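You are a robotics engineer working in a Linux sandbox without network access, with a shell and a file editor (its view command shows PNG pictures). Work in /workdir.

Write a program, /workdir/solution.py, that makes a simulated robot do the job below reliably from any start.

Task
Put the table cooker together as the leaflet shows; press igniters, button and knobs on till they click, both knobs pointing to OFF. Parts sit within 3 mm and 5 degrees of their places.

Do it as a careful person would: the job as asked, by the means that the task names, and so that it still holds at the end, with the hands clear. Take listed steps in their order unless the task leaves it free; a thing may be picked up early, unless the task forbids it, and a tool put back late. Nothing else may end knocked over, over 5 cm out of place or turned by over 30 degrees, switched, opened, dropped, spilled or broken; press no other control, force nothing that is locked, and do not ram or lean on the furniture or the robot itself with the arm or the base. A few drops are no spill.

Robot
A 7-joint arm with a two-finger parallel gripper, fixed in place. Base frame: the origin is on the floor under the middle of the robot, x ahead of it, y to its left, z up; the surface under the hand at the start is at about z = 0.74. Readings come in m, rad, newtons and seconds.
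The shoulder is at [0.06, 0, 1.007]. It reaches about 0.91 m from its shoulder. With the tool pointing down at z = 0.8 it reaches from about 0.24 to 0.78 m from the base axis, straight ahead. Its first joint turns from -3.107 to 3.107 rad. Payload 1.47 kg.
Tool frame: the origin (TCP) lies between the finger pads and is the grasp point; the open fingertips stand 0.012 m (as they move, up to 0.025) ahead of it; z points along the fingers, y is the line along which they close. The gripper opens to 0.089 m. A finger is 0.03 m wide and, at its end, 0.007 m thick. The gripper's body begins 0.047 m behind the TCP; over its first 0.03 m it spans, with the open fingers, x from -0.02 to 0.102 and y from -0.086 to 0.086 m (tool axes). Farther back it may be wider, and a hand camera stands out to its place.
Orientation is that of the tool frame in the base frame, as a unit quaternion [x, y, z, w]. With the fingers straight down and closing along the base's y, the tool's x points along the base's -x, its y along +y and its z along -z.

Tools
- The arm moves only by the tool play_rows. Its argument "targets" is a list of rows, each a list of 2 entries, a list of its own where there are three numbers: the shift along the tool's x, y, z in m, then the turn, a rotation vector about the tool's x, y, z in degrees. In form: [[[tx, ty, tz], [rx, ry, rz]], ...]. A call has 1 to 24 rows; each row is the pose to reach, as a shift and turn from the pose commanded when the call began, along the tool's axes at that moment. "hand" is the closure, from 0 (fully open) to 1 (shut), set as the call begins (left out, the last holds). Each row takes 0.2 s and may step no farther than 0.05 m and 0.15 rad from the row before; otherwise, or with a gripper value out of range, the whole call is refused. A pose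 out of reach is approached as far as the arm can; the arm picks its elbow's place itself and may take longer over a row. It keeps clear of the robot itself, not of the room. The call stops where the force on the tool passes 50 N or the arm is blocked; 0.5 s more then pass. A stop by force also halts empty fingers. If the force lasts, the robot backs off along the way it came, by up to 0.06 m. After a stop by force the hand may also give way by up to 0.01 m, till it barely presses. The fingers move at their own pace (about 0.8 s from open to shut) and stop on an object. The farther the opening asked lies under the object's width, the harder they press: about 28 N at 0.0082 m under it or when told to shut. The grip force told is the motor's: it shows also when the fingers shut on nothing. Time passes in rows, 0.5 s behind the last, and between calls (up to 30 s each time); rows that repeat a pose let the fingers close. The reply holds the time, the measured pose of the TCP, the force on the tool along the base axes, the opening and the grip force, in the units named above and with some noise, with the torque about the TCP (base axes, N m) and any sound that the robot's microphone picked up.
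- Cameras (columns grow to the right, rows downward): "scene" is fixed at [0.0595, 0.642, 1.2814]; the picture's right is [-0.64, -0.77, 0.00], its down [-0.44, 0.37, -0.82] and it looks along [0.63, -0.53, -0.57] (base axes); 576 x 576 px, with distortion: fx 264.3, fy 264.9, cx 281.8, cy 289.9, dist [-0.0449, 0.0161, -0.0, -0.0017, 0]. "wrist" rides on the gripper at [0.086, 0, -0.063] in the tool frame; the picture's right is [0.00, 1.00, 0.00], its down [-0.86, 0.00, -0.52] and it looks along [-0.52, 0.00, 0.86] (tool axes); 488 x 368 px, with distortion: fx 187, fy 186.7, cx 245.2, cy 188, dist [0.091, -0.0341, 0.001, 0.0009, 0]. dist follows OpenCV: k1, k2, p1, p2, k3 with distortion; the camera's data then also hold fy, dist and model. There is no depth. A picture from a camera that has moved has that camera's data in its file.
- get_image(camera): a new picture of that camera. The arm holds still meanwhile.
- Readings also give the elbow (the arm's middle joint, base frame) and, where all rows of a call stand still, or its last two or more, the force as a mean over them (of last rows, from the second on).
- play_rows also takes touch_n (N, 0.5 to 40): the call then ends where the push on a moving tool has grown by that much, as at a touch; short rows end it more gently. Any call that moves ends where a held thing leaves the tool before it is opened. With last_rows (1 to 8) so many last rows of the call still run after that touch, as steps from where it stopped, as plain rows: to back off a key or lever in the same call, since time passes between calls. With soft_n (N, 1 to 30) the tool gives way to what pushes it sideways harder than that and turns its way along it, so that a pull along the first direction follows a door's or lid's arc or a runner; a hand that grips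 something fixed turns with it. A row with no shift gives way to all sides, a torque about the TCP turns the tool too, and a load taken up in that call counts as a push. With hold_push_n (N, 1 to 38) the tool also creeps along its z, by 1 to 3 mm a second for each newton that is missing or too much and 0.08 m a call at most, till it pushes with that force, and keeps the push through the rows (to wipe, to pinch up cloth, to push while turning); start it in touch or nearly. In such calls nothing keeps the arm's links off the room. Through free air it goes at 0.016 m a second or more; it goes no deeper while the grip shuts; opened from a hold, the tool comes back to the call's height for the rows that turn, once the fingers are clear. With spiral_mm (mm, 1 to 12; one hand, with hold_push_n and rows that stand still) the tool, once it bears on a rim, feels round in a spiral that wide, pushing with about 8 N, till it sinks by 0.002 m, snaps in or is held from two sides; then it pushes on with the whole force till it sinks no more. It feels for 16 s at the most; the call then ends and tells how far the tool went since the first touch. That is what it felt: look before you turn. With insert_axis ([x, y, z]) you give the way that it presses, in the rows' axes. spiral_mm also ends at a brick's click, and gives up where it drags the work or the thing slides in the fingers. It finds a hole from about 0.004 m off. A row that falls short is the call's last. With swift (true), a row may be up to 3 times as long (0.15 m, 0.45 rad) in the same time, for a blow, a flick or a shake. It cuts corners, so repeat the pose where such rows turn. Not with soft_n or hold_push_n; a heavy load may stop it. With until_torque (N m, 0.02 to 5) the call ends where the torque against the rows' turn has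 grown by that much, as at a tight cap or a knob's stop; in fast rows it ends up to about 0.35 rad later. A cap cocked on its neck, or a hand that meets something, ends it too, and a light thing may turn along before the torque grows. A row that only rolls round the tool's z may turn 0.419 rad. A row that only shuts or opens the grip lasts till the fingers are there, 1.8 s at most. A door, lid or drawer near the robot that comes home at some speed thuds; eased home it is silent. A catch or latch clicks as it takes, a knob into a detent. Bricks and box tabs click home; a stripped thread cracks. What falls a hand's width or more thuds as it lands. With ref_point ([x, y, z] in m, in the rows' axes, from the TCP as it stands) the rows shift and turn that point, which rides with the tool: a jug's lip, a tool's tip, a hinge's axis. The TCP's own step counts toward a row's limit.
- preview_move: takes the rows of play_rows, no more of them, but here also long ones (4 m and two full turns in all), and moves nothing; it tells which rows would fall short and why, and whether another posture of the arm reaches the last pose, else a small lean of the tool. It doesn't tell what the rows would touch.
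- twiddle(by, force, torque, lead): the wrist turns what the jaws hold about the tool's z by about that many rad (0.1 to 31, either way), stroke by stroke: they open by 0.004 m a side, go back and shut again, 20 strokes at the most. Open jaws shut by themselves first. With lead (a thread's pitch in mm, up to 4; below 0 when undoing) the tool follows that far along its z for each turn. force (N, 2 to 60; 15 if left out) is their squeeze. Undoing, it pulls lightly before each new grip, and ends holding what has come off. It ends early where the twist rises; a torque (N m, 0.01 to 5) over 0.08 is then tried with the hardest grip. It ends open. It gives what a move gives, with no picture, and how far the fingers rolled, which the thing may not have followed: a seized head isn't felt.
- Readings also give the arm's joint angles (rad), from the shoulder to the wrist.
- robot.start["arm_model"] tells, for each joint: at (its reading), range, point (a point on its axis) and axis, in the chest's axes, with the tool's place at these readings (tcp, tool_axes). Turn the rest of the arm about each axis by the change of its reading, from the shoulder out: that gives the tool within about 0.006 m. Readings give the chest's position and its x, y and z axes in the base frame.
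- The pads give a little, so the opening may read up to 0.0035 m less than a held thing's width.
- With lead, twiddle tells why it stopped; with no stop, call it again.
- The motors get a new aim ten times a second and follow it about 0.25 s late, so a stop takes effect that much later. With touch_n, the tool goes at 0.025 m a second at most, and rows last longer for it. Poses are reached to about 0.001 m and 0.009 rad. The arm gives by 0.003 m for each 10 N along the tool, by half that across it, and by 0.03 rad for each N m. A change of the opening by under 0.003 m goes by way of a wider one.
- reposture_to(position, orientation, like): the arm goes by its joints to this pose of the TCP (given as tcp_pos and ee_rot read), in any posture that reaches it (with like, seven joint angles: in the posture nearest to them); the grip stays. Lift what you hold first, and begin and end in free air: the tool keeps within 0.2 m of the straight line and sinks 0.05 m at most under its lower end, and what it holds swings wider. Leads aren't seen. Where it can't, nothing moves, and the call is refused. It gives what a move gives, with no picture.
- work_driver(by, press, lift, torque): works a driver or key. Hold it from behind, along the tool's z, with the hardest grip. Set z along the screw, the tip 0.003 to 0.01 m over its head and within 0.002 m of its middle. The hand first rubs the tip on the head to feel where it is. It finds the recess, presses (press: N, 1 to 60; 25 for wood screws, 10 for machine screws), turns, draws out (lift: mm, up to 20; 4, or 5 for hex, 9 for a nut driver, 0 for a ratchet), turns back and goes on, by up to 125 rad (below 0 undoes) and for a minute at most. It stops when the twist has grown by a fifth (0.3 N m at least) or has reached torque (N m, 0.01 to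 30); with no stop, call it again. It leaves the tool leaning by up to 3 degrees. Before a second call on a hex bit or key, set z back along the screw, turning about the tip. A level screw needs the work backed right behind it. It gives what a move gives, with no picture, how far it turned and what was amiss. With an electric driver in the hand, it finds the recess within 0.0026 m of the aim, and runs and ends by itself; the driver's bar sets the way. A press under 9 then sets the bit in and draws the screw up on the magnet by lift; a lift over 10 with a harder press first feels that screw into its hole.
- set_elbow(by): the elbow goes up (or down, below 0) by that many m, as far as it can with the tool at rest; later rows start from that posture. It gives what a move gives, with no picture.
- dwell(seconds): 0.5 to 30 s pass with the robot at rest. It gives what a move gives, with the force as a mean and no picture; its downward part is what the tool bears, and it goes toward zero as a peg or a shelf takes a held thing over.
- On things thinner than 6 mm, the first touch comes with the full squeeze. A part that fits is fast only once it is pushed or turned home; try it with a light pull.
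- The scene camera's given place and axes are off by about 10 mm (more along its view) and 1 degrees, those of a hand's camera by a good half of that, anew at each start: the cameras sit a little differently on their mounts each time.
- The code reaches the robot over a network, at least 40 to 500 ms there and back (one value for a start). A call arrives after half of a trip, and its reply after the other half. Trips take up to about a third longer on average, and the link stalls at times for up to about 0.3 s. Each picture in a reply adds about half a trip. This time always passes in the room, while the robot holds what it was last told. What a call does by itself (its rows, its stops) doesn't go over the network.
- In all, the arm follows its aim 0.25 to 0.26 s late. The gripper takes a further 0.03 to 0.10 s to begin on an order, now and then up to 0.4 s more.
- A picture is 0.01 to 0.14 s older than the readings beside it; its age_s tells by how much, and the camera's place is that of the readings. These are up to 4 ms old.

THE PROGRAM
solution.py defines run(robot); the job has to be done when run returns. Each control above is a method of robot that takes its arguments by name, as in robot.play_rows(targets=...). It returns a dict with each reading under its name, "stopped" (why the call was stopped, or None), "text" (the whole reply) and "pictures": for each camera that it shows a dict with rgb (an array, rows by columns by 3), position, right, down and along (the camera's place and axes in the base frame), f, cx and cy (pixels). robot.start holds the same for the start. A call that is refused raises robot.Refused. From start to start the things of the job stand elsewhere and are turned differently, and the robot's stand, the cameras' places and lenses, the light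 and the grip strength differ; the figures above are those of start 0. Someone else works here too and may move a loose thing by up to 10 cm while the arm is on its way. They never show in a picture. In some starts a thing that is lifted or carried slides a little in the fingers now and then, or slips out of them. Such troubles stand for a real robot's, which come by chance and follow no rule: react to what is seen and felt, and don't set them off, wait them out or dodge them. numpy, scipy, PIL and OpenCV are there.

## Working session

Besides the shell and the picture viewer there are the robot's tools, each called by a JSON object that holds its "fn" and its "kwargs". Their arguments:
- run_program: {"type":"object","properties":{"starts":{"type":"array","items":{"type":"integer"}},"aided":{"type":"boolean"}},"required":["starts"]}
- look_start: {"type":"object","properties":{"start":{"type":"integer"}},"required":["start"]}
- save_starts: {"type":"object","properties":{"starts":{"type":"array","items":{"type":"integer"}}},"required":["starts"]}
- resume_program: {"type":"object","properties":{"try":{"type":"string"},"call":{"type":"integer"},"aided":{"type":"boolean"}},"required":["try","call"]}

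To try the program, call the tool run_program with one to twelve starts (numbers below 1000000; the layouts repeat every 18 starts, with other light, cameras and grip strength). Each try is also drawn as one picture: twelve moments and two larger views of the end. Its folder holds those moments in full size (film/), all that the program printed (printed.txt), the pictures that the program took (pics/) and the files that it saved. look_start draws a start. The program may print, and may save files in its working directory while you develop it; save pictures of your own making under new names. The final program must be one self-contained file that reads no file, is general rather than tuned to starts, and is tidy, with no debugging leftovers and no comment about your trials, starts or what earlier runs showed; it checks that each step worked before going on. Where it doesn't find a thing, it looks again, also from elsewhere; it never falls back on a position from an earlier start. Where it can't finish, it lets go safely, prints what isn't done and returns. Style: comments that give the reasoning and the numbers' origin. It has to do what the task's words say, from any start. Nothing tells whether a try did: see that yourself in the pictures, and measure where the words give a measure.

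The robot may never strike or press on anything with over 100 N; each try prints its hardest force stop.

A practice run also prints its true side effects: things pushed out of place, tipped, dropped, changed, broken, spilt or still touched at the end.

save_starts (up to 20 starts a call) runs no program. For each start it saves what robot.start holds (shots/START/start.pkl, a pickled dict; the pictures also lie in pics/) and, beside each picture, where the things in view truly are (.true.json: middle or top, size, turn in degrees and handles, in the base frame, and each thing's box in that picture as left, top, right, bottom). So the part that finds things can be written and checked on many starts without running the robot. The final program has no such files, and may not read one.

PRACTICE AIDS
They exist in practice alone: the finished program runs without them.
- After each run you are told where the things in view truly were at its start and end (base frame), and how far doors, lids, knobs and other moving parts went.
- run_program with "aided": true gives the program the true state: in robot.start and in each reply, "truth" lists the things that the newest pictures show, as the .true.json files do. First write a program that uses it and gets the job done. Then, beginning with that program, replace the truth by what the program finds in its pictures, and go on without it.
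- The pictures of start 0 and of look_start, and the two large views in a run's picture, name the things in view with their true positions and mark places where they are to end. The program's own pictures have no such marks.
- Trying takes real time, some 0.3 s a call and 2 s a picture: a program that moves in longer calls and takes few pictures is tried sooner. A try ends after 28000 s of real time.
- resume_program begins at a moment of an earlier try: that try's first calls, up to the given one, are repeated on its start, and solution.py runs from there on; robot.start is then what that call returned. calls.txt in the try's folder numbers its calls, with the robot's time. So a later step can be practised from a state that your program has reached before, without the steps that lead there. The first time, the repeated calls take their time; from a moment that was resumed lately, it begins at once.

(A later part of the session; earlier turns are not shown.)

```bash
cd /workdir/dev; cat src/d_arm.py; 
```

```text
# ---------------------------------------------------------------------- arm

OPEN = 0.089
GIVE = 0.3 * MM                   # of the arm along the tool, for each newton (given)
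ROW_SHIFT, ROW_TURN = 0.04, 0.12  # a little under the limits of a row
ROLL_LIMIT = 2.95                 # of the last joint, 0.1 under its range
BEND_LIMIT = -1.35                # of the wrist joint, 0.3 short of its end
LEVER = 0.3                       # a turn of the tool counts as much as the shift of a point this far from it
STIFF = 0.027                     # an agility under this lies within 0.035 m of a singular posture
SWING = 0.45                      # the most that a joint may turn in a row; it does 0.25 in the row's time


class Lost(Trouble):
    """The held part has left the fingers."""


class NoWay(Trouble):
    """The arm can't get to a pose; nothing was touched."""


class Bump(Trouble):
    """The arm has met something on a way that was thought to be clear."""


class Hopeless(Trouble):
    """Another go would not help."""


def hand_down(yaw, lean=(0, 0, 0)):
    """The tool pointing down with the camera on the side yaw, then leaned by a level turn vector."""
    return turn(lean) @ spin(yaw) @ np.diag([1.0, -1, -1])


def yaw_and_lean(R):
    lean = align(-UP, R[:, 2])
    return heading((lean.T @ R)[:, 0]), turn_vector(lean)


def jacobian(points, axes, tcp):
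    """How the tool shifts and turns with each joint, from the joints' points and axes."""
    return np.hstack([np.cross(axes, tcp - points), LEVER * axes]).T


def twist(angles):
    """How far the upper arm or the forearm is rolled.  Past a quarter turn the arm is on its way into a
    mirrored posture, where its joints soon run against their ends."""
    return max(abs(angles[2]), abs(angles[4]))


class Joints:
    """Foretells the joint angles along a path, from the robot's own model of its arm."""

    def __init__(self, start):
        model = start["arm_model"]
        self.at, self.axes = np.array(model["at"]), unit(np.array(model["axis"]))
        self.points, self.tool = np.array(model["point"]) + start["chest position"], reported_tool(start)
        self.limits = np.array(model["range"]).T + [[0.04], [-0.04]]

    def place(self, angles):
        """The tool's pose at these angles, a point on each joint's axis, and those axes."""
        frame, points, axes = Pose(), [], []
        for point, axis, R in zip(self.points, self.axes, turn(self.axes * (angles - self.at)[:, None])):
            points.append(frame(point))
            axes.append(frame.R @ axis)
            frame = frame @ Pose(point - R @ point, R)
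        return frame @ self.tool, np.array(points), np.array(axes)

    def trace(self, angles, poses):
        """The angles at each of the poses in turn, or None if the arm would fall short or swing round.
        The robot goes from row to row with the least motion of its joints."""
        postures = [angles]
        for goal in poses:
            for _ in range(6):
                tool, points, axes = self.place(angles)
                error = np.concatenate([goal.p - tool.p, LEVER * turn_vector(goal.R @ tool.R.T)])
                if norm(error) < 2 * MM:
                    break
                J = jacobian(points, axes, tool.p)
                angles = np.clip(angles + J.T @ np.linalg.solve(J @ J.T + 1e-4 * np.eye(6), error), *self.limits)
            if norm(error) > 2 * MM or np.abs(angles - postures[-1]).max() > SWING:
                return None
            postures.append(angles)
        return postures[1:]


class Arm:
    """Moves the tool through poses in the base frame, and knows what the arm can reach."""

    def __init__(self, robot):
        self.robot, self.mount, self.joints, self.clicked = robot, Mount(robot.start), Joints(robot.start), False
        self.take(robot.start)
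        points, back = self.joints.points, -self.pose.axis
        self.shoulder, wrist = points[0], points[5] - self.pose.p
        self.hand_length, self.wrist_offset = wrist @ back, norm(np.cross(wrist, back))
        bones = points[3] - points[1], points[5] - points[3]
        self.bones = [norm(bone) for bone in bones]
        self.kinks = [angle_between(bone, self.joints.axes[joint]) for bone, joint in zip(bones, (2, 4))]
        self.blocks = []  # where the wrist was when something held the arm up

    def take(self, reply):
        self.reply, self.pose = reply, reported_tool(reply)
        self.width, self.push, self.angles = reply["width"], reply["ft_force"][2], np.array(reply["joint angles"])
        self.clicked |= "snap" in str(reply.get("heard"))

    def order(self, control, **arguments):
        try:
            self.take(control(**arguments))
        except self.robot.Refused as refusal:
            raise NoWay(f"the robot refused a move ({refusal})") from None

    def raise_elbow(self):
        """The elbow drifts sideways over time, where it costs reach.  Raising it takes the twist out of the
        upper arm, unless that is near a quarter turn, from where it would go on to a half turn."""
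        aside = (self.reply["elbow"] - self.shoulder) @ level(self.bearing(self.wrist(self.pose)[0]) + np.pi / 2)
        if abs(aside) > 0.07 and abs(self.angles[2]) < 1.3 and abs(self.roll(self.pose)) < 2.7:
            with suppress(NoWay):
                self.order(self.robot.set_elbow, by=0.3)

    def reposture(self, angles):
        pose = self.joints.place(angles)[0]
        self.order(self.robot.reposture_to, position=pose.p.tolist(), like=angles.tolist(),
                   orientation=Rotation.from_matrix(pose.R).as_quat().tolist())

    def bearing(self, p):
        return heading(p - self.shoulder)

    # For choosing among thousands of poses, the arm is taken to lie in one plane with the tool, elbow up.

    def wrist(self, pose):
        """The point on the tool's axis where the wrist's crank sits, and the wrist joint at its other end.
        That points to the shoulder, and so downward once the tool leans outward."""
        crank = pose.p - self.hand_length * pose.axis
        inward = np.cross(pose.axis, np.cross(self.shoulder - 0.15 * UP - crank, pose.axis))
        return crank, crank + self.wrist_offset * unit(inward)

    def arm_plane(self, pose):
        """The axis that the elbow bends about, its place, and the axes of the upper arm and the forearm."""
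        (crank, joint), (upper, fore) = self.wrist(pose), self.bones
        line, axis = joint - self.shoulder, np.cross(pose.axis, joint - crank)
        axis = unit(np.cross(line, np.cross(axis, line)))
        rise = np.arccos(np.clip((upper ** 2 + line @ line - fore ** 2) / (2 * upper * norm(line)), -1, 1))
        lift, *kinks = turn(np.outer([-rise, -self.kinks[0], self.kinks[1]], axis))
        elbow = self.shoulder + upper * lift @ unit(line)
        return axis, elbow, kinks[0] @ unit(elbow - self.shoulder), kinks[1] @ unit(joint - elbow)

    def spare_stretch(self, pose):
        return sum(self.bones) - norm(self.wrist(pose)[1] - self.shoulder)

    def spare_reach(self, pose):
        """How much farther the arm could stretch or fold.  Folded, it keeps the tool's axis 0.18 m from the
        shoulder (given: 0.24 m from the base's axis), and the camera must stay clear of its first link."""
        near = min(norm((pose(point) - self.shoulder)[:2]) - room for point, room in
                   ((np.zeros(3), 0.175), (-self.hand_length * UP, 0.18), (np.array([0.1, 0, -0.07]), 0.12)))
        return min(self.spare_stretch(pose), near)

    def agility(self, pose):
        """The least singular value of the arm's Jacobian; 0.12 is usual.  Near 0 a tiny move makes the
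        joints swing round, and the tool strays by centimetres meanwhile."""
        (crank, joint), (axis, elbow, upper, fore) = self.wrist(pose), self.arm_plane(pose)
        axes = np.array([UP, unit(np.cross(UP, upper)), upper, axis, fore, axis, pose.axis])
        points = np.array([self.shoulder] * 3 + [elbow, joint, joint, crank])
        return np.linalg.svd(jacobian(points, axes, pose.p), compute_uv=False)[-1]

    def bend(self, pose):
        """The wrist joint's angle."""
        axis, _, _, fore = self.arm_plane(pose)
        return np.arctan2(np.cross(fore, pose.axis) @ axis, fore @ pose.axis)

    def roll(self, pose):
        """The last joint's angle."""
        crank, joint = self.wrist(pose)
        return -heading((crank - joint) @ pose.R)

    def links(self, pose, angles=None):
        """Points along the wrist and the forearm; these are up to 0.055 m thick around them."""
        crank, joint = self.wrist(pose)
        forearm = [joint, self.arm_plane(pose)[1]] if angles is None else self.joints.place(angles)[1][[5, 3]]
        corners = [pose.p - 0.16 * pose.axis, crank - 0.03 * pose.axis, *forearm]
        return np.vstack([np.linspace(a, b, 5) for a, b in zip(corners[:-1], corners[1:])])

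    def between(self, start, goal, roll, step=ROW_SHIFT):
        """Rows on the line from start to goal, turning the way round that keeps the last joint (at roll to
        begin with) within its range."""
        (yaw, lean), (goal_yaw, goal_lean) = yaw_and_lean(start.R), yaw_and_lean(goal.R)
        turned = wrap(goal_yaw - yaw)
        expected = wrap(self.bearing(goal.p) - self.bearing(start.p)) + roll - self.roll(goal)
        if abs(turned) > 0.3 or abs(self.roll(goal)) < 2.7:
            turned = expected + wrap(turned - expected)
        count = max(1, int(np.ceil(max(norm(goal.p - start.p) / step,
                                       (abs(turned) + norm(goal_lean - lean)) / ROW_TURN))))
        # The lean goes round with the yaw, so that a level part in a leaning hand stays level.
        goal_lean = spin(-turned) @ goal_lean
        return [Pose(start.p + t * (goal.p - start.p),
                     spin(t * turned) @ hand_down(yaw, lean + t * (goal_lean - lean)))
                for t in np.arange(1, count + 1) / count]

    def rows_to(self, goal, step=ROW_SHIFT):
        return self.between(self.pose, goal, self.angles[6], step)

    def play(self, poses, **options):
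        """One call.  Rows count from the commanded pose, which lies within a millimetre of the measured one."""
        rows = [[self.pose.local(pose.p).tolist(), (turn_vector(self.pose.R.T @ pose.R) / DEG).tolist()]
                for pose in poses]
        self.order(self.robot.play_rows, targets=rows, **options)
        stopped = self.reply["stopped"] or ""
        if "left the tool" in stopped:
            raise Lost("it slipped out of the fingers")
        return stopped

    def follow(self, poses, **options):
        """Plays a path through free air.  If something is in the way after all, the tool goes back three rows."""
        path = [self.pose, *poses]
        for first in range(0, len(poses), 24):
            piece = poses[first:first + 24]
            if stopped := self.play(piece, **options):
                if "blocked" in stopped:
                    self.blocks.append(self.wrist(self.pose)[0])
                reached = np.argmin([apart(pose, self.pose) for pose in path])
                self.play(self.rows_to(path[max(reached - 3, 0)])[:24])
                raise Bump(f"the arm was stopped on its way ({stopped.split(';')[0]})")
            if apart(piece[-1], self.pose) > 0.012:
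                raise NoWay("the arm fell short of its aim")

    def shift(self, by, step=ROW_SHIFT, **options):
        """A straight move without any turn: the wrist joints stick and jump when asked for tiny turns."""
        count = int(np.clip(np.ceil(norm(by) / step), 1, 24))
        return self.play([self.pose.shifted(by * (k + 1) / count) for k in range(count)], **options)

    def settle(self, p, tolerance=0.4 * MM):
        for _ in range(4):
            if norm(p - self.pose.p) < tolerance:
                break
            self.shift(p - self.pose.p)

    def set_hand(self, width):
        return self.play([self.pose], hand=closure(width))

    def look(self):
        return View(self.robot.get_image(camera="wrist")["pictures"]["wrist"], self.mount, self.reply)

    def look_scene(self):
        return View(self.robot.get_image(camera="scene")["pictures"]["scene"])


def apart(a, b):
    """The way from one pose of the tool to another, as a point up at the wrist may go it."""
    return norm(a.p - b.p) + 0.2 * norm(turn_vector(a.R @ b.R.T))


def closure(width):
    return float(np.clip(1 - width / OPEN, 0, 1))
```

```bash
cd /workdir/dev; cat src/h_grips.py
```

```text
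# ------------------------------------------------------------- choosing a grip

HALF_FINGER, LEAST_PAD = 0.015, 2.5 * MM      # a spot lies at least so far within the pads
APPROACH_GAP, RELEASE_GAP = 5.5 * MM, 3 * MM  # between each open pad and the part
HOVER = 0.055                                 # from here the camera sees the part in the middle of its picture
TIGHT, ROOMY = 1.1 * MM, 4 * MM               # the hand is placed to about 1 mm
HALT_DROPS = 0, 1.5 * MM                      # a part that falls no farther stays upright
LEANS = np.array([0, 10, -10, 20, -20, 30, -30, 40, -40, 48, -48, 56, -56, 64, -64]) * DEG


class Grip:
    """The tool's pose on a part (tool, in the part's frame), with the spot that the pads close on.
    The grips of one family differ only by a turn that leaves the part looking the same."""

    def __init__(self, tool, spot, width, cost=0.0, family=None, gap=APPROACH_GAP):
        self.tool, self.spot, self.width, self.cost, self.family = tool, spot, width, cost, family or self
        self.part, self.ready = tool.inverse(), self.opening(gap)
        self.margin = TIGHT if gap == APPROACH_GAP else 0  # a last resort goes by touch

    def opening(self, gap):
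        return min(self.width + 2 * gap, OPEN)

    def slid(self, x):
        """This grip after the part has shifted by x[:3] and turned about the spot by x[3:], in tool axes."""
        spot = Pose(self.part(self.spot))
        return Grip((spot.varied(x) @ spot.inverse() @ self.part).inverse(), self.spot, self.width)


def pad_depth(lean, aside, depth):
    """How far behind the fingers' end a spot lies that is by aside off their middle, toward their lower
    corner, and by depth over that corner."""
    return (depth - (HALF_FINGER - aside) * abs(np.sin(lean))) / np.cos(lean)


def pinch_pose(spot, closing, lean, aside, on_pad, width):
    """The tool that closes on the spot along the heading closing, leaned about that line."""
    R = hand_down(closing + np.pi / 2, lean * level(closing + np.pi))
    return Pose(spot - R @ [aside * np.sign(lean), 0, fingertip(width) - on_pad], R)


def standing_grips(part):
    for pinch, lean in itertools.product(part.kind.pinches, LEANS):
        aside = min(0.02 * abs(np.sin(lean)), 9 * MM)
        for closing, (rank, depth), flip in itertools.product(pinch.headings, enumerate(pinch.depths),
                                                              (0, np.pi) if pinch.spot[:2].any() else (0,)):
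            spot, on_pad = spin(closing) @ pinch.spot, pad_depth(lean, aside, depth)
            if on_pad >= LEAST_PAD:
                family = pinch, lean, depth, flip, closing if part.kind is KNOB else 0
                yield Grip(pinch_pose(spot, closing + flip, lean, aside, on_pad, pinch.width), spot, pinch.width,
                           pinch.cost + 1.2 * abs(lean) + 0.1 * rank, family)


def lying_grips(part):
    """Grips across a part that lies on its side, with the fingers' corners at least 1.4 mm over the ground."""
    barrel, along = part.kind.barrel, heading(part.pose.axis)
    for lean, side, aside, up in itertools.product(LEANS, SIDES, np.array([-8, 0, 8, 12.3]) * MM, (0.79, 0.65, 0.48)):
        spot = (barrel.z0 + up * (barrel.z1 - barrel.z0)) * UP
        on_pad = min(pad_depth(lean, aside, barrel.r1 - 1.4 * MM), 7 * MM)
        if on_pad >= LEAST_PAD and (lean or not aside):
            tool = pinch_pose(part.pose(spot), along + side * np.pi / 2, lean, aside, on_pad, 2 * barrel.r1)
            yield Grip(part.pose.inverse() @ tool, spot, 2 * barrel.r1, 0.5 * abs(lean) + 20 * abs(aside) + 1.4 * up)


def end_grips(part):
    """Grips on the top and the foot of a tipped part: a disc by its upper edge, any other on its axis."""
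    kind, barrel, highest = part.kind, part.kind.barrel, heading(part.pose.R[2])
    low, high, off = (barrel.z0, barrel.z1, barrel.r1 - 4 * MM) if kind.disc else (0, kind.shape.height, 0)
    high = max(high, low + 6 * MM)  # between the pads a cap is this thick, more than its rim looks
    for side, swing, on_pad in itertools.product(SIDES, LEANS[:9], (5 * MM, 3 * MM)):
        out = level(highest + swing)
        spot, R = off * out + (low + high) / 2 * UP, np.column_stack([np.cross(side * UP, -out), side * UP, -out])
        yield Grip(Pose(spot + (fingertip(high - low) - on_pad) * out, R), spot, high - low,
                   0.5 * abs(swing) - 50 * on_pad + (0.3 if kind.disc else 2.5))


def inverted_grips(part):
    """Grips across the foot of a part that stands on its head; they lean far enough to lay it on its side."""
    foot, spot, over = part.shape.solids[0], 1.5 * MM * UP, Pose(R=align(UP, -UP))
    for lean, aside, closing in itertools.product(LEANS[5:], np.array([-8, -4, 0, 4, 8, 12]) * MM, ALL_ROUND):
        on_pad = min(pad_depth(lean, aside, foot.z1 - 2.8 * MM), 6 * MM)
        if on_pad >= LEAST_PAD:
            tool = over @ pinch_pose(over(spot), closing, lean, aside, on_pad, 2 * foot.r1)
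            yield Grip(tool, spot, 2 * foot.r1, 0.5 * abs(lean) + 20 * abs(aside), (lean, aside))


def usual_grips(part):
    if part.pose.inverted:
        yield from inverted_grips(part)
        return
    yield from lying_grips(part) if part.pose.lying else standing_grips(part)
    if part.pose.lying or part.kind.disc and part.pose.tilt > 35 * DEG:
        yield from end_grips(part)


def cramped_grips(part):
    """The usual grips with the fingers barely open, and with the part near either side of the pads."""
    for grip, shift in itertools.product(usual_grips(part), np.array([0, 4, -4, 8, -8, 12, -12]) * MM):
        tool, family = grip.tool @ Pose([shift, 0, 0]), (grip.family, shift)
        if abs(tool.local(grip.spot)[0]) <= HALF_FINGER - LEAST_PAD:
            for gap, cost in ((3 * MM, 0), (MM, 0.5)):
                yield Grip(tool, grip.spot, grip.width, grip.cost + cost + 20 * abs(shift), family, gap)


def rising(tool):
    """The way up that keeps a part between the pads."""
    return unit(UP - tool.R[:, 1] * tool.R[2, 1])


class Plan:
    """A grip and where it takes the part: to goal, or by drop over it if the fingers have no room there."""

    def __init__(self, grip, goal, drop):
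        self.grip, self.goal, self.drop = grip, goal, drop


class Planner:
    def __init__(self, mover):
        self.mover, self.arm, self.table = mover, mover.arm, mover.table

    def posture_cost(self, tool):
        """The camera is best kept off the robot's side, where the last joint runs out, and the arm well
        away from its full stretch and from singular postures, which a strong lean leads through."""
        lean = angle_between(tool.axis, -UP)
        if lean > 66 * DEG or not (self.mover.reaches(tool) and self.mover.reaches(tool.raised(HOVER))):
            return np.inf
        roll, spare, agility = abs(self.arm.roll(tool)), self.arm.spare_reach(tool), self.arm.agility(tool)
        return (0.04 * roll + 0.7 * max(roll - 2.2, 0) + 0.2 * lean + 1.5 * max(lean - 50 * DEG, 0)
                + 12 * max(0.03 - spare, 0) + 13 * max(2 * STIFF - agility, 0))

    def least_room(self, tool, widths, part):
        room = np.inf
        for width in widths:
            room = min(room, self.mover.room(tool, width, [part])) if room >= 0 else room
        return room

    def pick_cost(self, part, grip):
        """What the lack of room costs, around the hand at the part and on its way down, and the lack of sight."""
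        tool = part.pose @ grip.tool
        room = self.least_room(tool, (grip.ready, grip.width), part)
        if room < grip.margin:
            return np.inf
        fingers = tool(hand_points(round(grip.ready / MM)))
        if any(part.clearance(fingers + height * rising(tool)) < grip.margin for height in (0, 0.006)):
            return np.inf
        for height, needed in zip((0.008, 0.025, HOVER), (TIGHT, ROOMY, 2 * ROOMY) if grip.margin else (0, 0, ROOMY)):
            if self.mover.room(tool.shifted(height * rising(tool)), grip.ready, [part]) < needed:
                return np.inf
        blind = not self.mover.in_sight(part.pose.p + 5 * MM * UP, tool.shifted(HOVER * rising(tool)))
        return 0.1 * max(ROOMY - room, 0) / MM + 0.4 * blind + (room < TIGHT)

    def best_place(self, part, grip, goals, drops):
        """The cost of the best of the goals for this grip, the tool's pose there and the least drop that
        leaves the fingers room."""
        widths, best, compared = (grip.opening(RELEASE_GAP), grip.width), (np.inf, None, 0), 0
        tools = [goal @ grip.tool for goal in goals]
        for posture, tool in sorted(zip(map(self.posture_cost, tools), tools), key=lambda option: option[0]):
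            if posture >= best[0] - 0.03 or compared > 6:
                break
            if (self.least_room(tool.raised(drops[-1]), widths, part) >= TIGHT
                    and self.mover.room(tool.raised(HOVER), widths[0], [part]) > 2 * ROOMY):
                rooms = ((self.least_room(tool.raised(drop), widths, part), drop) for drop in drops)
                room, drop = next(option for option in rooms if option[0] >= TIGHT)
                cost, compared = posture + 0.05 * (drop + max(ROOMY - room, 0)) / MM, compared + 1
                if cost < best[0]:
                    best = cost, tool, drop
        return best

    def ranked(self, part, grips, avoid):
        """The grips that the arm can reach, each with a first cost, the cheapest first.  Grips like those to
        avoid cost more."""
        options = []
        for grip in grips:
            tool = part.pose @ grip.tool
            tried = sum(angle_between(tool.R[:, 0], other.R[:, 0]) < 20 * DEG for other in avoid)
            options.append((grip.cost + self.posture_cost(tool) + 0.5 * tried, grip))
        return sorted((option for option in options if option[0] < np.inf), key=lambda option: option[0])

    def plan(self, part, options, pick_cost, goals, drops):
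        """The cheapest of the options that takes the part to one of the goals, or None.  The search ends
        where no further grip can do clearly better."""
        places, best = {}, (np.inf, None)
        for cost, grip in options:
            least = min([place[0] for place in places.values()], default=0)
            if cost + (least if best[1] else 0) >= best[0] - 0.05:
                break
            if cost + places.get(grip.family, [0])[0] < best[0]:
                cost += pick_cost(part, grip)
                if cost < best[0]:
                    if grip.family not in places:
                        places[grip.family] = self.best_place(part, grip, goals, drops)
                    more, tool, drop = places[grip.family]
                    if cost + more < best[0]:
                        best = cost + more, Plan(grip, tool @ grip.part, drop)
        return best[1]

    def targets(self, part, seat):
        """Where a part may be taken, the better places first: the goals, the drops and whether that is its seat.
        A part that has fallen over is first stood up and measured anew."""
        if not (part.pose.lying or part.pose.inverted):
            # A part that is let go early must already be 3 mm deep in its hole.
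            drops = [0] if seat.clicks else spread(0, min(seat.entry - 3 * MM, 8 * MM), MM)
            yield [self.table.cooker.pose @ Pose(seat.pose.p, spin(yaw)) for yaw in seat.yaws], drops, True
        for goals in self.halts(part):
            yield goals, HALT_DROPS, False

    def free_spots(self, part, count, reach=0.45):
        """Flat, empty places on the boards or beside the cooker, about so far from the shoulder."""
        points = self.table.cooker.pose(grid(0.15, 0.42, 0.02).reshape(-1, 3) - [0.02, 0, COOKER_HEIGHT])
        origins, axes = self.table.resting(points, part.shape.radius + 0.015)
        rims = np.min([self.table.resting(points + 0.03 * level(a), MM)[0][:, 2] for a in QUARTERS], 0)
        spots = []
        for origin in origins[(axes[:, 2] > 0.9999) & (rims > origins[:, 2] - MM)]:
            room = min(body.clearance(origin[None] + 0.01 * UP, 0.2) for body in self.table.screens(part))
            if room > part.shape.radius + 0.012:
                spots.append((abs(norm((origin - self.arm.shoulder)[:2]) - reach) - 2 * min(room, 0.11), origin))
        chosen = []
        for _, origin in sorted(spots, key=lambda spot: spot[0]):
            if len(chosen) < count and all(norm(origin - other) > 0.05 for other in chosen):
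                chosen.append(origin)
        return chosen

    def ledges(self, part):
        """Places along the sides of the cooker's top, where the corner of a leaning finger can hang over."""
        spots = [self.table.cooker.pose(np.array([x, side * (0.164 - part.kind.foot), 0]))
                 for x in (-0.08, -0.05) for side in SIDES]
        return [spot for spot in spots if self.table.clearance(spot[None] + 0.025 * UP, [part]) > 0.02]

    def halts(self, part):
        """Sets of poses on free places, the better ones first: upright; so steep that the part still falls on its
        foot; or on its side with its top toward the robot, so that a hand that leans outward can stand it up."""
        shape, along = part.shape, heading(part.pose.axis)

        def resting(spot, tilt, yaw):
            R = spin(yaw - along) @ align(part.pose.axis, turn(tilt * level(along + np.pi / 2)) @ UP) @ part.pose.R
            lowest = min(tube.z0 * np.cos(tilt) - tube.r1 * np.sin(tilt) for tube in part.kind.round_shape.solids)
            return Pose(spot - lowest * UP - shape.height / 2 * R[:, 2] * [1, 1, 0], R)

        spots = self.free_spots(part, 4) + (self.ledges(part) if part.pose.lying else [])
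        balance = np.arctan2(shape.radius, shape.height / 2)  # at this tilt it would balance on its rim
        if part.pose.inverted:  # one grip turns it by little more than a quarter, but about any level line
            for tilt in (0.9 * balance, np.pi / 2):
                goals = [resting(spot, tilt, yaw) for spot in spots for yaw in ALL_ROUND[::2]]
                yield [Pose(goal.p, goal.R @ spin(own)) for goal in goals for own in ALL_ROUND]
        yield [resting(spot, 0, yaw) for spot in spots for yaw in ALL_ROUND[::2]]
        if part.pose.tilt > 35 * DEG and part.kind is not IGNITER:
            yield [resting(spot, 0.72 * balance, yaw) for spot in spots[:4] for yaw in ALL_ROUND[::2]]
        if part.pose.lying:  # the leaning hand's wrist needs room, so these places lie farther out
            goals = [resting(spot, np.pi / 2, self.arm.bearing(spot) + np.pi + yaw)
                     for spot in self.free_spots(part, 8, 0.6) for yaw in np.array([0, 40, -40]) * DEG]
            yield [goal for goal in goals if self.can_stand_up(Part(part.kind, goal))] or goals

    def can_stand_up(self, part):
        """Whether a lying part can be gripped from within 35 degrees of its top."""
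        return any(angle_between(grip.tool.axis, -UP) < 35 * DEG and self.posture_cost(part.pose @ grip.tool) < 1
                   and self.pick_cost(part, grip) < 1 for grip in lying_grips(part))

    def plan_move(self, part, seat, avoid):
        """The next move for a part, and whether that takes it to its seat.  Where the leaflet leaves no
        room at all, the hand may brush the outer 12 or 24 mm of the light sheet, which then slides a little."""
        leaflet = self.table.leaflet
        halves = (210, 198, 186) if leaflet and leaflet.clearance(part.middle[None], 0.1) < 0.1 else (210,)
        for grips, half in itertools.product((usual_grips, cramped_grips), halves):
            if leaflet:
                leaflet.shape = leaflet_shape(half)
            options, pick_cost = self.ranked(part, grips(part), avoid), lru_cache(maxsize=None)(self.pick_cost)
            for goals, drops, direct in self.targets(part, seat):
                if plan := self.plan(part, options, pick_cost, goals, drops):
                    return plan, direct
        raise Hopeless(f"there is no room to grip the {part.kind.name}")

    def put_aways(self, part, grip):
        """Plans that take a held part to a free place: the usual ones first, then those that leave the hand
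        turned as it is."""
        held = self.arm.pose @ grip.part
        under = np.array([*held(part.shape.height / 2 * UP)[:2], held(part.shape.surface)[:, 2].min()])
        spots = sorted(self.free_spots(part, 12), key=lambda spot: norm(spot - under)) + [self.table.cooker.pose.p]
        for goals in itertools.chain(self.halts(part), ([held.shifted(spot - under)] for spot in spots)):
            _, tool, drop = self.best_place(part, grip, goals, spread(0, 6 * MM, 2 * MM))
            if tool:
                yield Plan(grip, tool @ grip.part, drop)
```

```bash
cd /workdir/dev; sed -n 1,290p src/i_job.py
```

```text
# -------------------------------------------------------------------- the job

# Turn, forward lean and sideways lean (degrees) of the hand for the calibration's views.
CALIBRATION_VIEWS = (150, 0, 0), (90, 25, 0), (30, 0, 20), (-30, 30, 0), (-90, 0, -20), (-150, 0, 0)
# What the survey looks at (mm, cooker's frame); each view covers about 0.2 m all round.
SURVEY_SPOTS = ((230, 350), (40, 330), (-130, 380), (-160, 190), (-160, 0),
                (-160, -190), (-130, -380), (40, -330), (230, -350))
ATTEMPTS = 12  # for each seat; a part that has landed on its head takes up to five


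class Job:
    def __init__(self, robot):
        self.robot, self.arm, self.table = robot, Arm(robot), Table()
        self.mover = Mover(self.arm, self.table)
        self.planner = Planner(self.mover)
        self.seats, self.hold_width = leaflet_steps(), None
        self.misses = []  # the sightings on which the fingers closed in vain

    # ---- looking

    def overview(self, bearing):
        """New pictures of both cameras, with the hand well over the leaflet's height, in this direction."""
        arm, z = self.arm, self.table.z + 0.42
        high = Pose(0.42 * level(bearing) + z * UP, hand_down(bearing, -0.5 * level(bearing + np.pi / 2)))
        with suppress(NoWay):
            arm.follow(arm.rows_to(self.mover.lifted(arm.pose, z)))
            arm.follow(arm.rows_to(high))
        return [arm.look_scene(), arm.look()]

    def calibration_views(self, target):
        arm, views = self.arm, []
        side = -np.sign(arm.angles[6]) or 1  # the hand begins on the side that it is already turned to
        for swing, pitch, sway in np.array(CALIBRATION_VIEWS) * DEG:
            yaw = arm.bearing(target) + side * swing
            R = hand_down(yaw, sway * level(yaw) - pitch * level(yaw + np.pi / 2))
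            with suppress(NoWay):
                self.mover.travel(Pose(target - R @ (np.array([-0.08, 0, 0.225]) + arm.mount.camera.p), R))
                views.append(arm.look())
        return views

    def find_cooker(self):
        """Finds the cooker and the leaflet, and calibrates the hand camera.  Returns the views of the cooker."""
        table, mount, start = self.table, self.arm.mount, self.robot.start
        for bearing in (None, 0, 50 * DEG, -50 * DEG):
            far = ([View(start["pictures"]["scene"]), View(start["pictures"]["wrist"], mount, start)]
                   if bearing is None else self.overview(bearing))
            rough, score = spot_cooker(far, table.z + COOKER_HEIGHT)
            if score > 0.3:
                table.cooker, table.frame = Body(COOKER, rough), rough
                views = self.calibration_views(rough.p)
                if len(views) > 2 and (pose := calibrate(mount, views, spot_cooker(views, rough.p[2])[0])):
                    break
            print("The cooker is not to be made out; looking again.")
        else:
            raise Hopeless("the cooker is not to be found")
        table.frame = table.cooker.pose = pose
        table.z = pose.p[2] - COOKER_HEIGHT
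        far[1].update()
        leaflet = spot_leaflet(far + views, pose) or spot_leaflet(self.overview(self.arm.bearing(pose.p)) + views, pose)
        if leaflet:
            table.leaflet = Body(LEAFLET, leaflet)
            fit_leaflet(views, table)
        return views

    def survey(self, more_views=(), offset=(0, 0), missing=None):
        """Looks over the whole table and notes the boards and every loose part.  A missing kind is also
        sought as if it had fallen; that finds much that isn't there, so each find gets a close look."""
        table, cooker = self.table, self.table.cooker.pose
        spots = [cooker(np.array([x + offset[0], y + offset[1] * np.sign(y), -50]) * MM) for x, y in SURVEY_SPOTS]
        if norm(spots[-1] - self.arm.pose.p) < norm(spots[0] - self.arm.pose.p):
            spots.reverse()
        views = [view for view in (self.mover.look_at(spot, 0.25) for spot in spots) if view]
        if not views:
            raise NoWay("the arm can't get over the table")
        if table.grey is None:
            table.grey = table_grey(views, table)
        if table.leaflet:
            fit_leaflet([*views, *more_views], table)
        table.boards = list(find_boards(views, table))
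        table.parts = [part for part in table.parts if part.seat]
        area = cooker(grid(0.31, 0.56, 2.5 * MM) + [0.06, 0, -0.045])
        table.parts += sightings(self.wanted(), [*views, *more_views], table, area, table.screens())
        if missing and not any(part.score > SURE for part in self.loose(missing)):
            fallen = sightings([missing], views, table, area, table.screens(), 8, fallen=True)
            known = [part for part in table.parts if part.kind is missing]
            for part in [part for part in fallen if self.credible(part) and not any(map(part.overlaps, known))][:3]:
                if self.inspect(part) in self.loose(missing):
                    break

    def credible(self, part):
        """What the fingers have twice failed to find is something else that looks like it."""
        return sum(miss.kind is part.kind and norm(miss.middle - part.middle) < 0.012 for miss in self.misses) < 2

    def loose(self, kind):
        return [part for part in self.table.parts if part.kind is kind and not part.seat and self.credible(part)]

    def wanted(self):
        return [kind for kind in KINDS if any(seat.kind is kind and not seat.part for seat in self.seats)]

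    def search_around(self, point, span):
        """Takes a new look at the loose parts around a point, where something is not as it was."""
        table = self.table
        point = np.array([*point[:2], table.z + 0.015])
        views = self.mover.close_ups(point, 0.24)
        if views:
            table.parts = [part for part in table.parts
                           if part.seat or np.abs(part.pose.p - point)[:2].max() > span - 0.01]
            area = point + grid(span, span, 2.5 * MM)
            table.parts += sightings(self.wanted(), views, table, area, table.screens(), 1)

    def search_fallen(self, kind, point, span):
        """Looks around a point for a part that may lie in any way.  Notes it and returns it, or None."""
        table = self.table
        point = np.array([*point[:2], table.heights(point[None], [table.cooker])[0] + 0.01])
        views = self.mover.close_ups(point, 0.13 + span + kind.shape.radius / 2)
        area = point + grid(span, span, 1.5 * MM if span < 0.03 else 2.5 * MM)
        found = sightings([kind], views, table, area, table.screens(), 8, fallen=True) if views else []
        found = [part for part in found if not any(other.kind is kind and norm(other.middle - part.middle) < 8 * MM
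                                                   for other in table.parts)]
        log("fallen", [(np.round(p.middle, 3).tolist(), round(p.pose.tilt / DEG), round(heading(p.pose.axis) / DEG), round(p.score, 2)) for p in found[:3]])
        if found and (found[0].score > 0.33 or span > 0.03):
            found[0].inspected = span < 0.03
            table.parts.append(found[0])
            return found[0]
        return None

    def inspect(self, part):
        """Looks at a doubtful part closely; returns what is really there, or None."""
        self.table.parts = [other for other in self.table.parts if other is not part]
        return self.search_fallen(part.kind, part.middle, 0.026 if part.kind.disc else 0.018)

    def locate(self, seat):
        """A loose part for this seat.  If none is known, the table is surveyed again, from other places."""
        def merit(part):
            on_cooker = part.middle[2] > self.table.z + 0.04  # there it is in the way
            return on_cooker + min(part.score, 0.5) - 0.1 * norm(part.pose.p - self.seat_pose(seat).p)

        for offset in ((0, 0), (50, 40), (-30, -60), None):
            if not offset:
                self.misses.clear()
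            while loose := self.loose(seat.kind):
                part = max(loose, key=merit)
                if part.inspected or part.score > SURE and part.kind is not IGNITER and part.pose.tilt < 25 * DEG:
                    return part
                self.inspect(part)
            if offset:
                print(f"No loose {seat.kind.name} is known; looking over the table again.")
                self.survey(offset=offset, missing=seat.kind)
        raise Hopeless(f"no loose {seat.kind.name} is to be found")

    def still_there(self, part, view):
        """False if the view shows the part's place well, and no such part on it."""
        shifts = grid(3 * MM, 3 * MM, MM).reshape(-1, 3)
        match, seen = edge_scores(part.shape, part.pose, view, shifts, self.table.screens(part))
        near = norm(part.pose.p - view.camera.p) < (0.2 if part.kind is IGNITER else 0.27)
        return not (near and seen.mean() > 0.6 and (match / (seen + 0.05)).max() < 0.14)

    def seat_pose(self, seat):
        return self.table.cooker.pose @ seat.pose

    def fit_cooker(self, view):
        """The cooker's pose near the known one, the share of its edges that fit, and the share in sight."""
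        table = self.table
        pose, shares = fit_pose(COOKER, table.cooker.pose, [view], np.array(FLAT) / 8, (3, 2, 1.5), table.parts)
        return pose, *shares[0]

    def follow_cooker(self, view):
        """Notes where the cooker now stands; it is loose, and may have been pushed.  Returns how it has moved."""
        table, before = self.table, self.table.cooker.pose
        pose, share, _ = self.fit_cooker(view)
        log("cooker", np.round(before.local(pose.p) / MM, 1), round(share, 2))
        if share < 0.4:
            self.arm.shift(0.12 * UP)
            views, shifts, turns = [self.arm.look()], grid(0.024, 0.024, 1.5 * MM), turns_about(UP, 6, 1.5)
            rough = spot_cooker([*views, self.arm.look_scene()], before.p[2])[0]
            fits = [fit_pose(COOKER, best_match(COOKER, start, views, shifts, turns)[0], views, FLAT, (3, 2, 1.5))
                    for start in (before, rough)]
            pose, shares = max(fits, key=lambda fit: fit[1][0, 0])
            if shares[0, 0] < 0.4:
                raise Trouble("the cooker is not to be made out")
        if norm(pose.p - before.p) < 1.3 * MM and angle_between(pose.R[:, 0], before.R[:, 0]) < 0.6 * DEG:
            return Pose()
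        table.cooker.pose, moved = pose, pose @ before.inverse()
        for part in table.parts:
            if part.seat:
                part.pose = moved @ part.pose
        return moved

    # ---- handling

    def hover(self, part, grip):
        """Goes over the part with the fingers ready and measures its pose from there.  Returns whether
        the grip still suits: a knob, for one, may turn out to point the other way."""
        tool, table = part.pose @ grip.tool, self.table
        self.mover.travel(tool.shifted(HOVER * rising(tool)), hand=closure(grip.ready))
        view, screens = self.arm.look(), table.screens(part)
        _, share, in_sight = self.fit_cooker(view)
        if share < 0.2 and in_sight > 0.1:
            self.follow_cooker(self.mover.look_at(table.cooker.pose.p, 0.25) or view)
            raise Trouble("the cooker was no longer where it had been seen")
        gone = [other for other in table.parts if not other.seat and not self.still_there(other, view)]
        table.parts = [other for other in table.parts if other not in gone]
        for other in gone:
            if other.score > SURE or other is part:
                self.search_around(other.pose.p, 0.125)
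                raise Trouble(f"the {other.kind.name} was no longer where it had been seen")
        if seen_edges(part.shape, part.pose, view, screens)[2] < 0.4:
            return True
        start = best_match(part.shape, part.pose, [view], grid(4 * MM, 4 * MM, 0.8 * MM), screens=screens)[0]
        seen = fit_part(part.kind, part.pose, [view] + part.views[:2], table, screens)
        if norm(start.p - part.pose.p) > 2.5 * MM:
            seen = max(seen, fit_part(part.kind, start, [view], table, screens), key=lambda fit: fit.score)
        log("hover", np.round((seen.pose.p - part.pose.p) / MM, 1), round(seen.pose.tilt / DEG), round(part.score, 2), round(seen.score, 2), len(seen.views))
        if seen.score < PLAUSIBLE:
            if not self.inspect(part):
                self.search_around(part.pose.p, 0.125)
            raise Trouble("from close by it didn't look as before")
        before, part.pose, part.views = part.pose, seen.pose, seen.views
        return norm(seen.pose.p - before.p) < 3 * MM and norm(turn_vector(seen.pose.R @ before.R.T)) < 8 * DEG

    def pick(self, part, grip):
        arm, tool = self.arm, part.pose @ grip.tool
        way = rising(tool)
        arm.follow(arm.rows_to(tool.shifted(0.03 * way), 0.015))
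        arm.settle(tool.p + 0.03 * way, MM)
        touched = arm.shift(tool.p - arm.pose.p, 4 * MM, touch_n=6)
        if not touched:
            arm.settle(tool.p, 0.7 * MM)
        if norm(tool.p - arm.pose.p) > 2.5 * MM:
            log("short by", np.round((tool.p - arm.pose.p) / MM, 1), touched)
            arm.shift(HOVER * way)
            if touched:
                self.search_around(part.pose.p, 0.125)
            raise Trouble("the fingers met something on their way down" if touched else "the arm fell short of it")
        if touched or arm.push > 2.5:  # fingers that bear on something would jam as they shut
            arm.shift((MM + GIVE * max(arm.push, 0)) * way)
        arm.set_hand(0)
        log("grip", round(arm.width / MM, 1), round(grip.width / MM, 1), np.round(tool.local(arm.pose.p) / MM, 1), arm.reply["ft_force"])
        if abs(arm.width + MM - grip.width) > 3.5 * MM:
            found, part.inspected, part.score = arm.width, False, 0.4
            self.misses.append(Part(part.kind, part.pose))
            arm.set_hand(max(grip.ready, found + 0.006))
            arm.shift(HOVER * way)
            self.search_around(part.pose.p, 0.125)
            raise Trouble(f"the fingers closed to {found / MM:.0f} mm instead of {grip.width / MM:.0f} mm")
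        # The pads centre the part between them; along them it stays where it stood.
        off = arm.pose.local(part.pose(grip.spot)) - grip.part(grip.spot)
        self.mover.held, self.mover.grip = part, grip.slid(np.array([off[0], 0, off[2], 0, 0, 0]))
        self.hold_width = arm.width
        arm.shift(0.015 * way, 5 * MM)
        arm.shift((HOVER - 0.015) * UP, 0.02)

    def measure_grip(self, view):
        """Measures how the part sits in the fingers: it can slide along the pads and turn about their
        line.  Returns whether it has done so."""
        part, grip, tool = self.mover.held, self.mover.grip, view.tool
        if abs(self.arm.width - self.hold_width) > 4 * MM:
            raise Lost("the fingers have closed on less than they held")
        slides = grid(8 * MM, 6 * MM, MM).reshape(-1, 3)[:, [0, 2, 1]] + 2 * MM * UP
        sight, starts = unit(grip.part(grip.spot) - self.arm.mount.camera.p), []

        def doubt(slide):  # one view tells depth poorly, and the pads hide a sliver of a thin part's flanks
            return (slide @ sight / 0.015) ** 2

        for pivot in spread(-20 * DEG, 20 * DEG, 4 * DEG):
            match, seen = edge_scores(part.shape, tool @ grip.slid(np.array([0, 0, 0, 0, pivot, 0])).part, view,
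                                      slides @ tool.R.T, count=160)
            scores = match / np.maximum(seen, 0.4) - doubt(slides) - 8 * norm(slides) - 0.2 * abs(pivot)
            starts.append((scores.max(), np.array([*slides[scores.argmax()], 0, pivot, 0])))
        fits = []
        # A pose far from the expected one has to fit clearly better to be believed.
        for start, handicap in ((np.zeros(6), 0), (max(starts, key=lambda start: start[0])[1], 0.17)):
            x, shares = fit_edges(part.shape, [view], lambda x, view: (tool @ grip.slid(start + x).part, view.camera),
                                  [0.002, 0.0005, 0.001, 0.02, 0.05, 0.02], (3, 2, 1.5, 1))
            fits.append((shares[0, 0] - handicap - doubt((start + x)[:3]), start + x))
        merit, x = max(fits, key=lambda fit: fit[0])
        moved = norm(grip.slid(x).part(part.shape.surface) - grip.part(part.shape.surface)).mean()
        log("in hand", np.round([f[0] for f in fits], 2), np.round(x[:3] / MM, 1), np.round(x[3:] / DEG, 1), round(moved / MM, 1))
        if merit < 0.2:
            raise Trouble("it is not to be made out in the fingers")
        # A small part in the fingers' shadow is measured to 1.5 mm; where it stood, it was to 0.3 mm.
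        if moved > 1.8 * MM or part.shape.radius > 0.04:
            self.mover.grip = grip.slid(x)
        part.pose = tool @ self.mover.grip.part
        if part.kind is KNOB and mark_contrast(part.pose, [view]) < -0.4:
            raise Trouble("its mark is at the other end")
        return moved > 2.5 * MM
```

```bash
cd /workdir/dev; sed -n 290,545p src/i_job.py
```

```text
    def carry(self, plan, lift):
        """Takes the held part over its goal, till it has come there without sliding; returns the view."""
        mover = self.mover
        for _ in range(4):
            mover.travel((plan.goal @ mover.grip.tool).raised(lift))
            view = self.arm.look()
            if not self.measure_grip(view):
                return view
            tool = plan.goal @ mover.grip.tool
            room = mover.room(tool.raised(plan.drop + 2 * MM), self.arm.width, [mover.held])
            if room < 0 or not mover.reaches(tool, 0):
                break
        raise Trouble("it has slid in the fingers")

    def lower(self, tool, height):
        """Lowers the tool till it touches, at most to this height over the pose; returns its height over it."""
        self.arm.shift((tool.p[2] + height - self.arm.pose.p[2]) * UP, 1.5 * MM, touch_n=3)
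        return self.arm.pose.p[2] - tool.p[2]

    def insert(self, seat, plan):
        """One try at setting the held part into its seat; returns whether it is in."""
        arm = self.arm
        plan.goal = self.follow_cooker(self.carry(plan, seat.entry + 0.022)) @ plan.goal
        tool, depth = plan.goal @ self.mover.grip.tool, plan.drop or -2 * MM
        if norm((tool.p - arm.pose.p)[:2]) > 0.01:
            return False
        over = tool.raised(seat.entry + 5 * MM)
        arm.follow(arm.rows_to(over, 0.01))
        arm.settle(over.p)
        log("over", np.round((arm.pose.p - over.p) / MM, 1), np.round(turn_vector(arm.pose.R @ tool.R.T) / DEG, 1))
        arm.clicked = False
        height = self.lower(tool, depth)
        log("touch", round(height / MM, 1), "drop", round(plan.drop / MM, 1), arm.clicked)
        # A part that stops this high rests on the rim of its hole, or of its pin.
        rim = max(seat.entry - (4 if seat.clicks else 2.5) * MM, plan.drop + 1.8 * MM)
        if not arm.clicked and rim < height < seat.entry + 4 * MM:
            arm.play([arm.pose] * 4, hold_push_n=12, spiral_mm=4, insert_axis=(-UP @ arm.pose.R).tolist())
            height = arm.pose.p[2] - tool.p[2]
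            log("spiral", np.round((arm.pose.p - tool.p) / MM, 1), arm.clicked, arm.reply["stopped"][:60] if arm.reply["stopped"] else None)
            if height < rim and not seat.clicks:  # the spiral has pushed the loose parts to the end of their play
                self.ease_off()
                arm.shift((tool.p - arm.pose.p) * [1, 1, 0], MM, touch_n=4)
                log("centred", np.round((arm.pose.p - tool.p) / MM, 1))
        if seat.clicks:
            home = arm.clicked or height < seat.entry - 2 * MM and self.press_home(tool)
        else:
            if plan.drop + 1.5 * MM < height < seat.entry - 2 * MM:
                height = self.lower(tool, depth)
            home = height < seat.entry - 1.5 * MM
        if home:
            self.ease_off()
        else:
            arm.shift(0.02 * UP, 2 * MM, touch_n=8)
        return home

    def press_home(self, tool):
        """Presses the held part down till it clicks.  Without a click it may be beside its pin, so it gets a
        light pull; if it holds, it may still be jammed askew, so it is gripped afresh and pressed once more."""
        arm = self.arm
        for afresh in (False, True):
            if afresh:
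                arm.set_hand(self.mover.grip.opening(1.5 * MM))
                self.lower(tool, 1.5 * MM)
                arm.set_hand(0)
            arm.shift((tool.p[2] - 6 * MM - arm.pose.p[2]) * UP, MM, touch_n=20)
            log("push", np.round((arm.pose.p - tool.p) / MM, 1), arm.clicked, arm.reply["ft_force"])
            if arm.clicked:
                return True
            self.ease_off()
            pulled = arm.shift(6 * MM * UP, MM, touch_n=5)
            log("pull", np.round((arm.pose.p - tool.p) / MM, 1), pulled)
            if not pulled:
                return False
        return arm.pose.p[2] - tool.p[2] < 4 * MM

    def ease_off(self):
        """Takes back what the arm has given, or it would spring down as the fingers open."""
        for _ in range(3):
            if self.arm.push > 4:
                self.arm.shift(GIVE * (self.arm.push - 2) * UP)

    def release(self):
        part, grip, arm = self.mover.held, self.mover.grip, self.arm
        part.pose, part.views, part.inspected, part.score = arm.pose @ grip.part, [], False, 0.4
        arm.set_hand(grip.opening(RELEASE_GAP))
        self.mover.held = None
        if part.kind.disc and part.pose.lying:  # it may lean on the fingertips as it falls
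            arm.shift(-0.03 * arm.pose.axis, 3 * MM)
        arm.shift(0.015 * rising(arm.pose), 5 * MM)
        arm.shift((HOVER - 0.015) * UP, 0.02)

    def set_down(self, plan):
        """Puts the held part on a free place."""
        tool = plan.goal @ self.mover.grip.tool
        self.mover.travel(tool.raised(0.025))
        self.lower(tool, plan.drop - 3 * MM)
        log("set down", round((self.arm.pose.p[2] - tool.p[2]) / MM, 1), plan.drop)
        self.release()

    def in_place(self, seat, views, least):
        """Whether the views show the part in its seat, with at least this share of its edges.  Seen at a
        slant, a part that sits too high seems shifted."""
        kind, goal, screens = seat.kind, seat.part.pose, self.table.screens(seat.part)
        start = best_match(kind.shape, goal, views, grid(8 * MM, 8 * MM, MM), screens=screens)[0]
        sway = min(0.05, 2 * MM / kind.foot) if kind is not IGNITER else 0.01
        fits = [fit_pose(kind.shape, pose, views, [0.002, 0.002, 0.0002, tilt, tilt, 0.1 if kind.period else 1e-5],
                         (2, 1.5, 1), screens) for pose, tilt in ((goal, 0.002), (goal, sway), (start, sway))]
        # Black on black, a cap's two rims can be mixed up and seem tilted: that has to fit clearly better.
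        pose, shares = fits[np.argmax([fit[1][:, 0].mean() - handicap for fit, handicap in zip(fits, (0, 0.11, 0.12))])]
        off, turned = norm(pose.p - goal.p), norm(turn_vector(pose.R @ goal.R.T))
        log("seated", np.round(goal.local(pose.p) / MM, 1), np.round(turn_vector(pose.R @ goal.R.T) / DEG, 1), np.round([f[1][:, 0].mean() for f in fits], 2), round(mark_contrast(pose, views), 2) if kind is KNOB else "")
        return (shares[:, 0].mean() > least and off < 3 * MM and turned < 4.5 * DEG
                and (kind is not KNOB or mark_contrast(pose, views) > 0))

    def check(self, seat, views, least=0.25):
        """Whether a fitted part sits; in doubt it is looked at from more sides.  If not, it counts as loose again."""
        part = seat.part
        if (self.in_place(seat, views, least + 0.12)
                or self.in_place(seat, self.mover.close_ups(part.middle, 0.16) or views, least)):
            return True
        if seat.clicks:
            raise Hopeless(f"the {seat.name} has clicked on, but doesn't look right")
        seat.part = part.seat = None
        self.inspect(part)
        return False

    def review(self, near=None):
        """Looks again at the loose parts of both burners, or of one that is near a point, as far as they
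        lie open to view.  Returns whether any has been knocked out of its seat."""
        knocked = False
        for side in SIDES:
            well = self.table.cooker.pose(np.array([WELL_X, side * WELL_Y, 10]) * MM)
            seats = [seat for seat in self.seats if seat.part and not seat.clicks and seat.pose.p[1] * side > 0]
            if not seats or near is not None and norm((near - well)[:2]) > 0.13:
                continue
            views = self.mover.close_ups(well, 0.2)
            if views:
                self.follow_cooker(views[len(views) // 2])
            for seat in seats:
                screens = self.table.screens(seat.part)
                shown = [view for view in views if seen_edges(seat.kind.shape, seat.part.pose, view, screens)[2] > 0.45]
                log("review", seat.name, len(shown))
                if shown and not self.check(seat, shown):
                    print(f"The {seat.name} is no longer in its place.")
                    knocked = True
        return knocked

    def fit(self, seat):
        """One go at a seat: either the part goes in, or it is brought to where it can be gripped for that."""
        part, tried = self.locate(seat), seat.tried
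        for _ in range(3):
            plan, direct = self.planner.plan_move(part, seat, tried)
            tool = part.pose @ plan.grip.tool
            log(seat.name, "direct" if direct else "halt", "R", round(norm(part.pose.p[:2]), 2), "tilt", round(part.pose.tilt / DEG), "lean", round(angle_between(tool.axis, -UP) / DEG), round(angle_between((plan.goal @ plan.grip.tool).axis, -UP) / DEG), "roll", round(self.arm.roll(tool), 1), round(self.arm.roll(plan.goal @ plan.grip.tool), 1), np.round(plan.goal.p, 3))
            tried.append(tool)
            if self.hover(part, plan.grip):
                break
            tried.pop()
        else:
            raise Trouble("each look showed it differently")
        self.pick(part, plan.grip)
        if not direct:
            self.carry(plan, 0.04)
            self.set_down(plan)
            tried.clear()
        elif any(self.insert(seat, plan) for _ in range(3)):
            self.release()
            seat.part, part.seat, part.pose = part, seat, plan.goal
            # A part that lies open to view shows over half of its edges; jammed askew, a third still fit.
            if not self.check(seat, [self.arm.look()], 0.25 if seat.clicks else 0.36):
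                raise Trouble("it doesn't sit in its place")
        else:
            raise Trouble("it didn't go into its place")

    def free_hand(self, lost):
        """Looks for a part that has slipped out, or puts away what is still held."""
        part, mover = self.mover.held, self.mover
        if part and not lost:
            with suppress(Lost):
                for plan in self.planner.put_aways(part, mover.grip):
                    with suppress(NoWay):
                        return self.set_down(plan)
                raise Hopeless(f"there is no free place for the {part.kind.name}")
        if part:
            # The loss is told a moment late, so the part lies somewhat back along the way.
            point = (self.arm.pose @ mover.grip.part).p
            back = (part.pose.p - point) * [1, 1, 0]
            log("lost at", np.round(point, 3), self.arm.width)
            mover.held = None
            self.table.parts.remove(part)
            self.arm.shift(0.03 * UP, hand=0)
            self.search_fallen(part.kind, point + unit(back) * min(norm(back), 0.06), 0.1)

    def recover(self, trouble):
        """After a step that went wrong: frees the hand, and looks at what the mishap may have moved."""
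        where, touched = self.arm.pose.p, self.mover.held or isinstance(trouble, Bump)
        self.free_hand(isinstance(trouble, Lost))
        if isinstance(trouble, Bump):
            self.search_around(where, 0.125)
        if touched:
            self.review(where)

    @property
    def open_seats(self):
        return [seat for seat in self.seats if not seat.part]

    def assemble(self):
        """Fills the seats in their order, till a last look finds every part in its place."""
        trouble = None
        while self.open_seats or self.review():
            seat = self.open_seats[0]
            seat.attempts += 1
            if seat.attempts > ATTEMPTS:
                raise Hopeless(f"{ATTEMPTS} attempts at the {seat.name} have failed")
            try:
                if trouble:
                    self.recover(trouble)
                trouble = None
                self.fit(self.open_seats[0])
            except Hopeless:
                raise
            except Trouble as error:
                print(f"{seat.name}: {error}")
                trouble = error

    def withdraw(self):
        """Leaves the hand empty and well above everything.  If no free place can be reached for a held
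        part, it is let down on the cooker's middle."""
        arm, mover = self.arm, self.mover
        with suppress(Trouble):
            self.free_hand(False)
        with suppress(Trouble):
            if mover.held:
                over = Pose(self.table.cooker.pose(0.12 * UP), arm.pose.R)
                arm.follow(arm.rows_to(mover.lifted(arm.pose, over.p[2])))
                arm.follow(arm.rows_to(over))
                arm.shift(-0.12 * UP, 5 * MM, touch_n=3)
                self.release()
        with suppress(Trouble):
            arm.shift(max(self.table.z + 0.25 - arm.pose.p[2], 0) * UP, 0.02)


def run(robot):
    job = Job(robot)
    try:
        job.survey(job.find_cooker())
        job.assemble()
    except (Trouble, robot.Refused) as trouble:
        print(f"Stopping: {trouble}")
    job.withdraw()
    names = ", ".join(seat.name for seat in job.open_seats)
    print(f"Not done: {names}." if names else "The cooker is assembled.")
```

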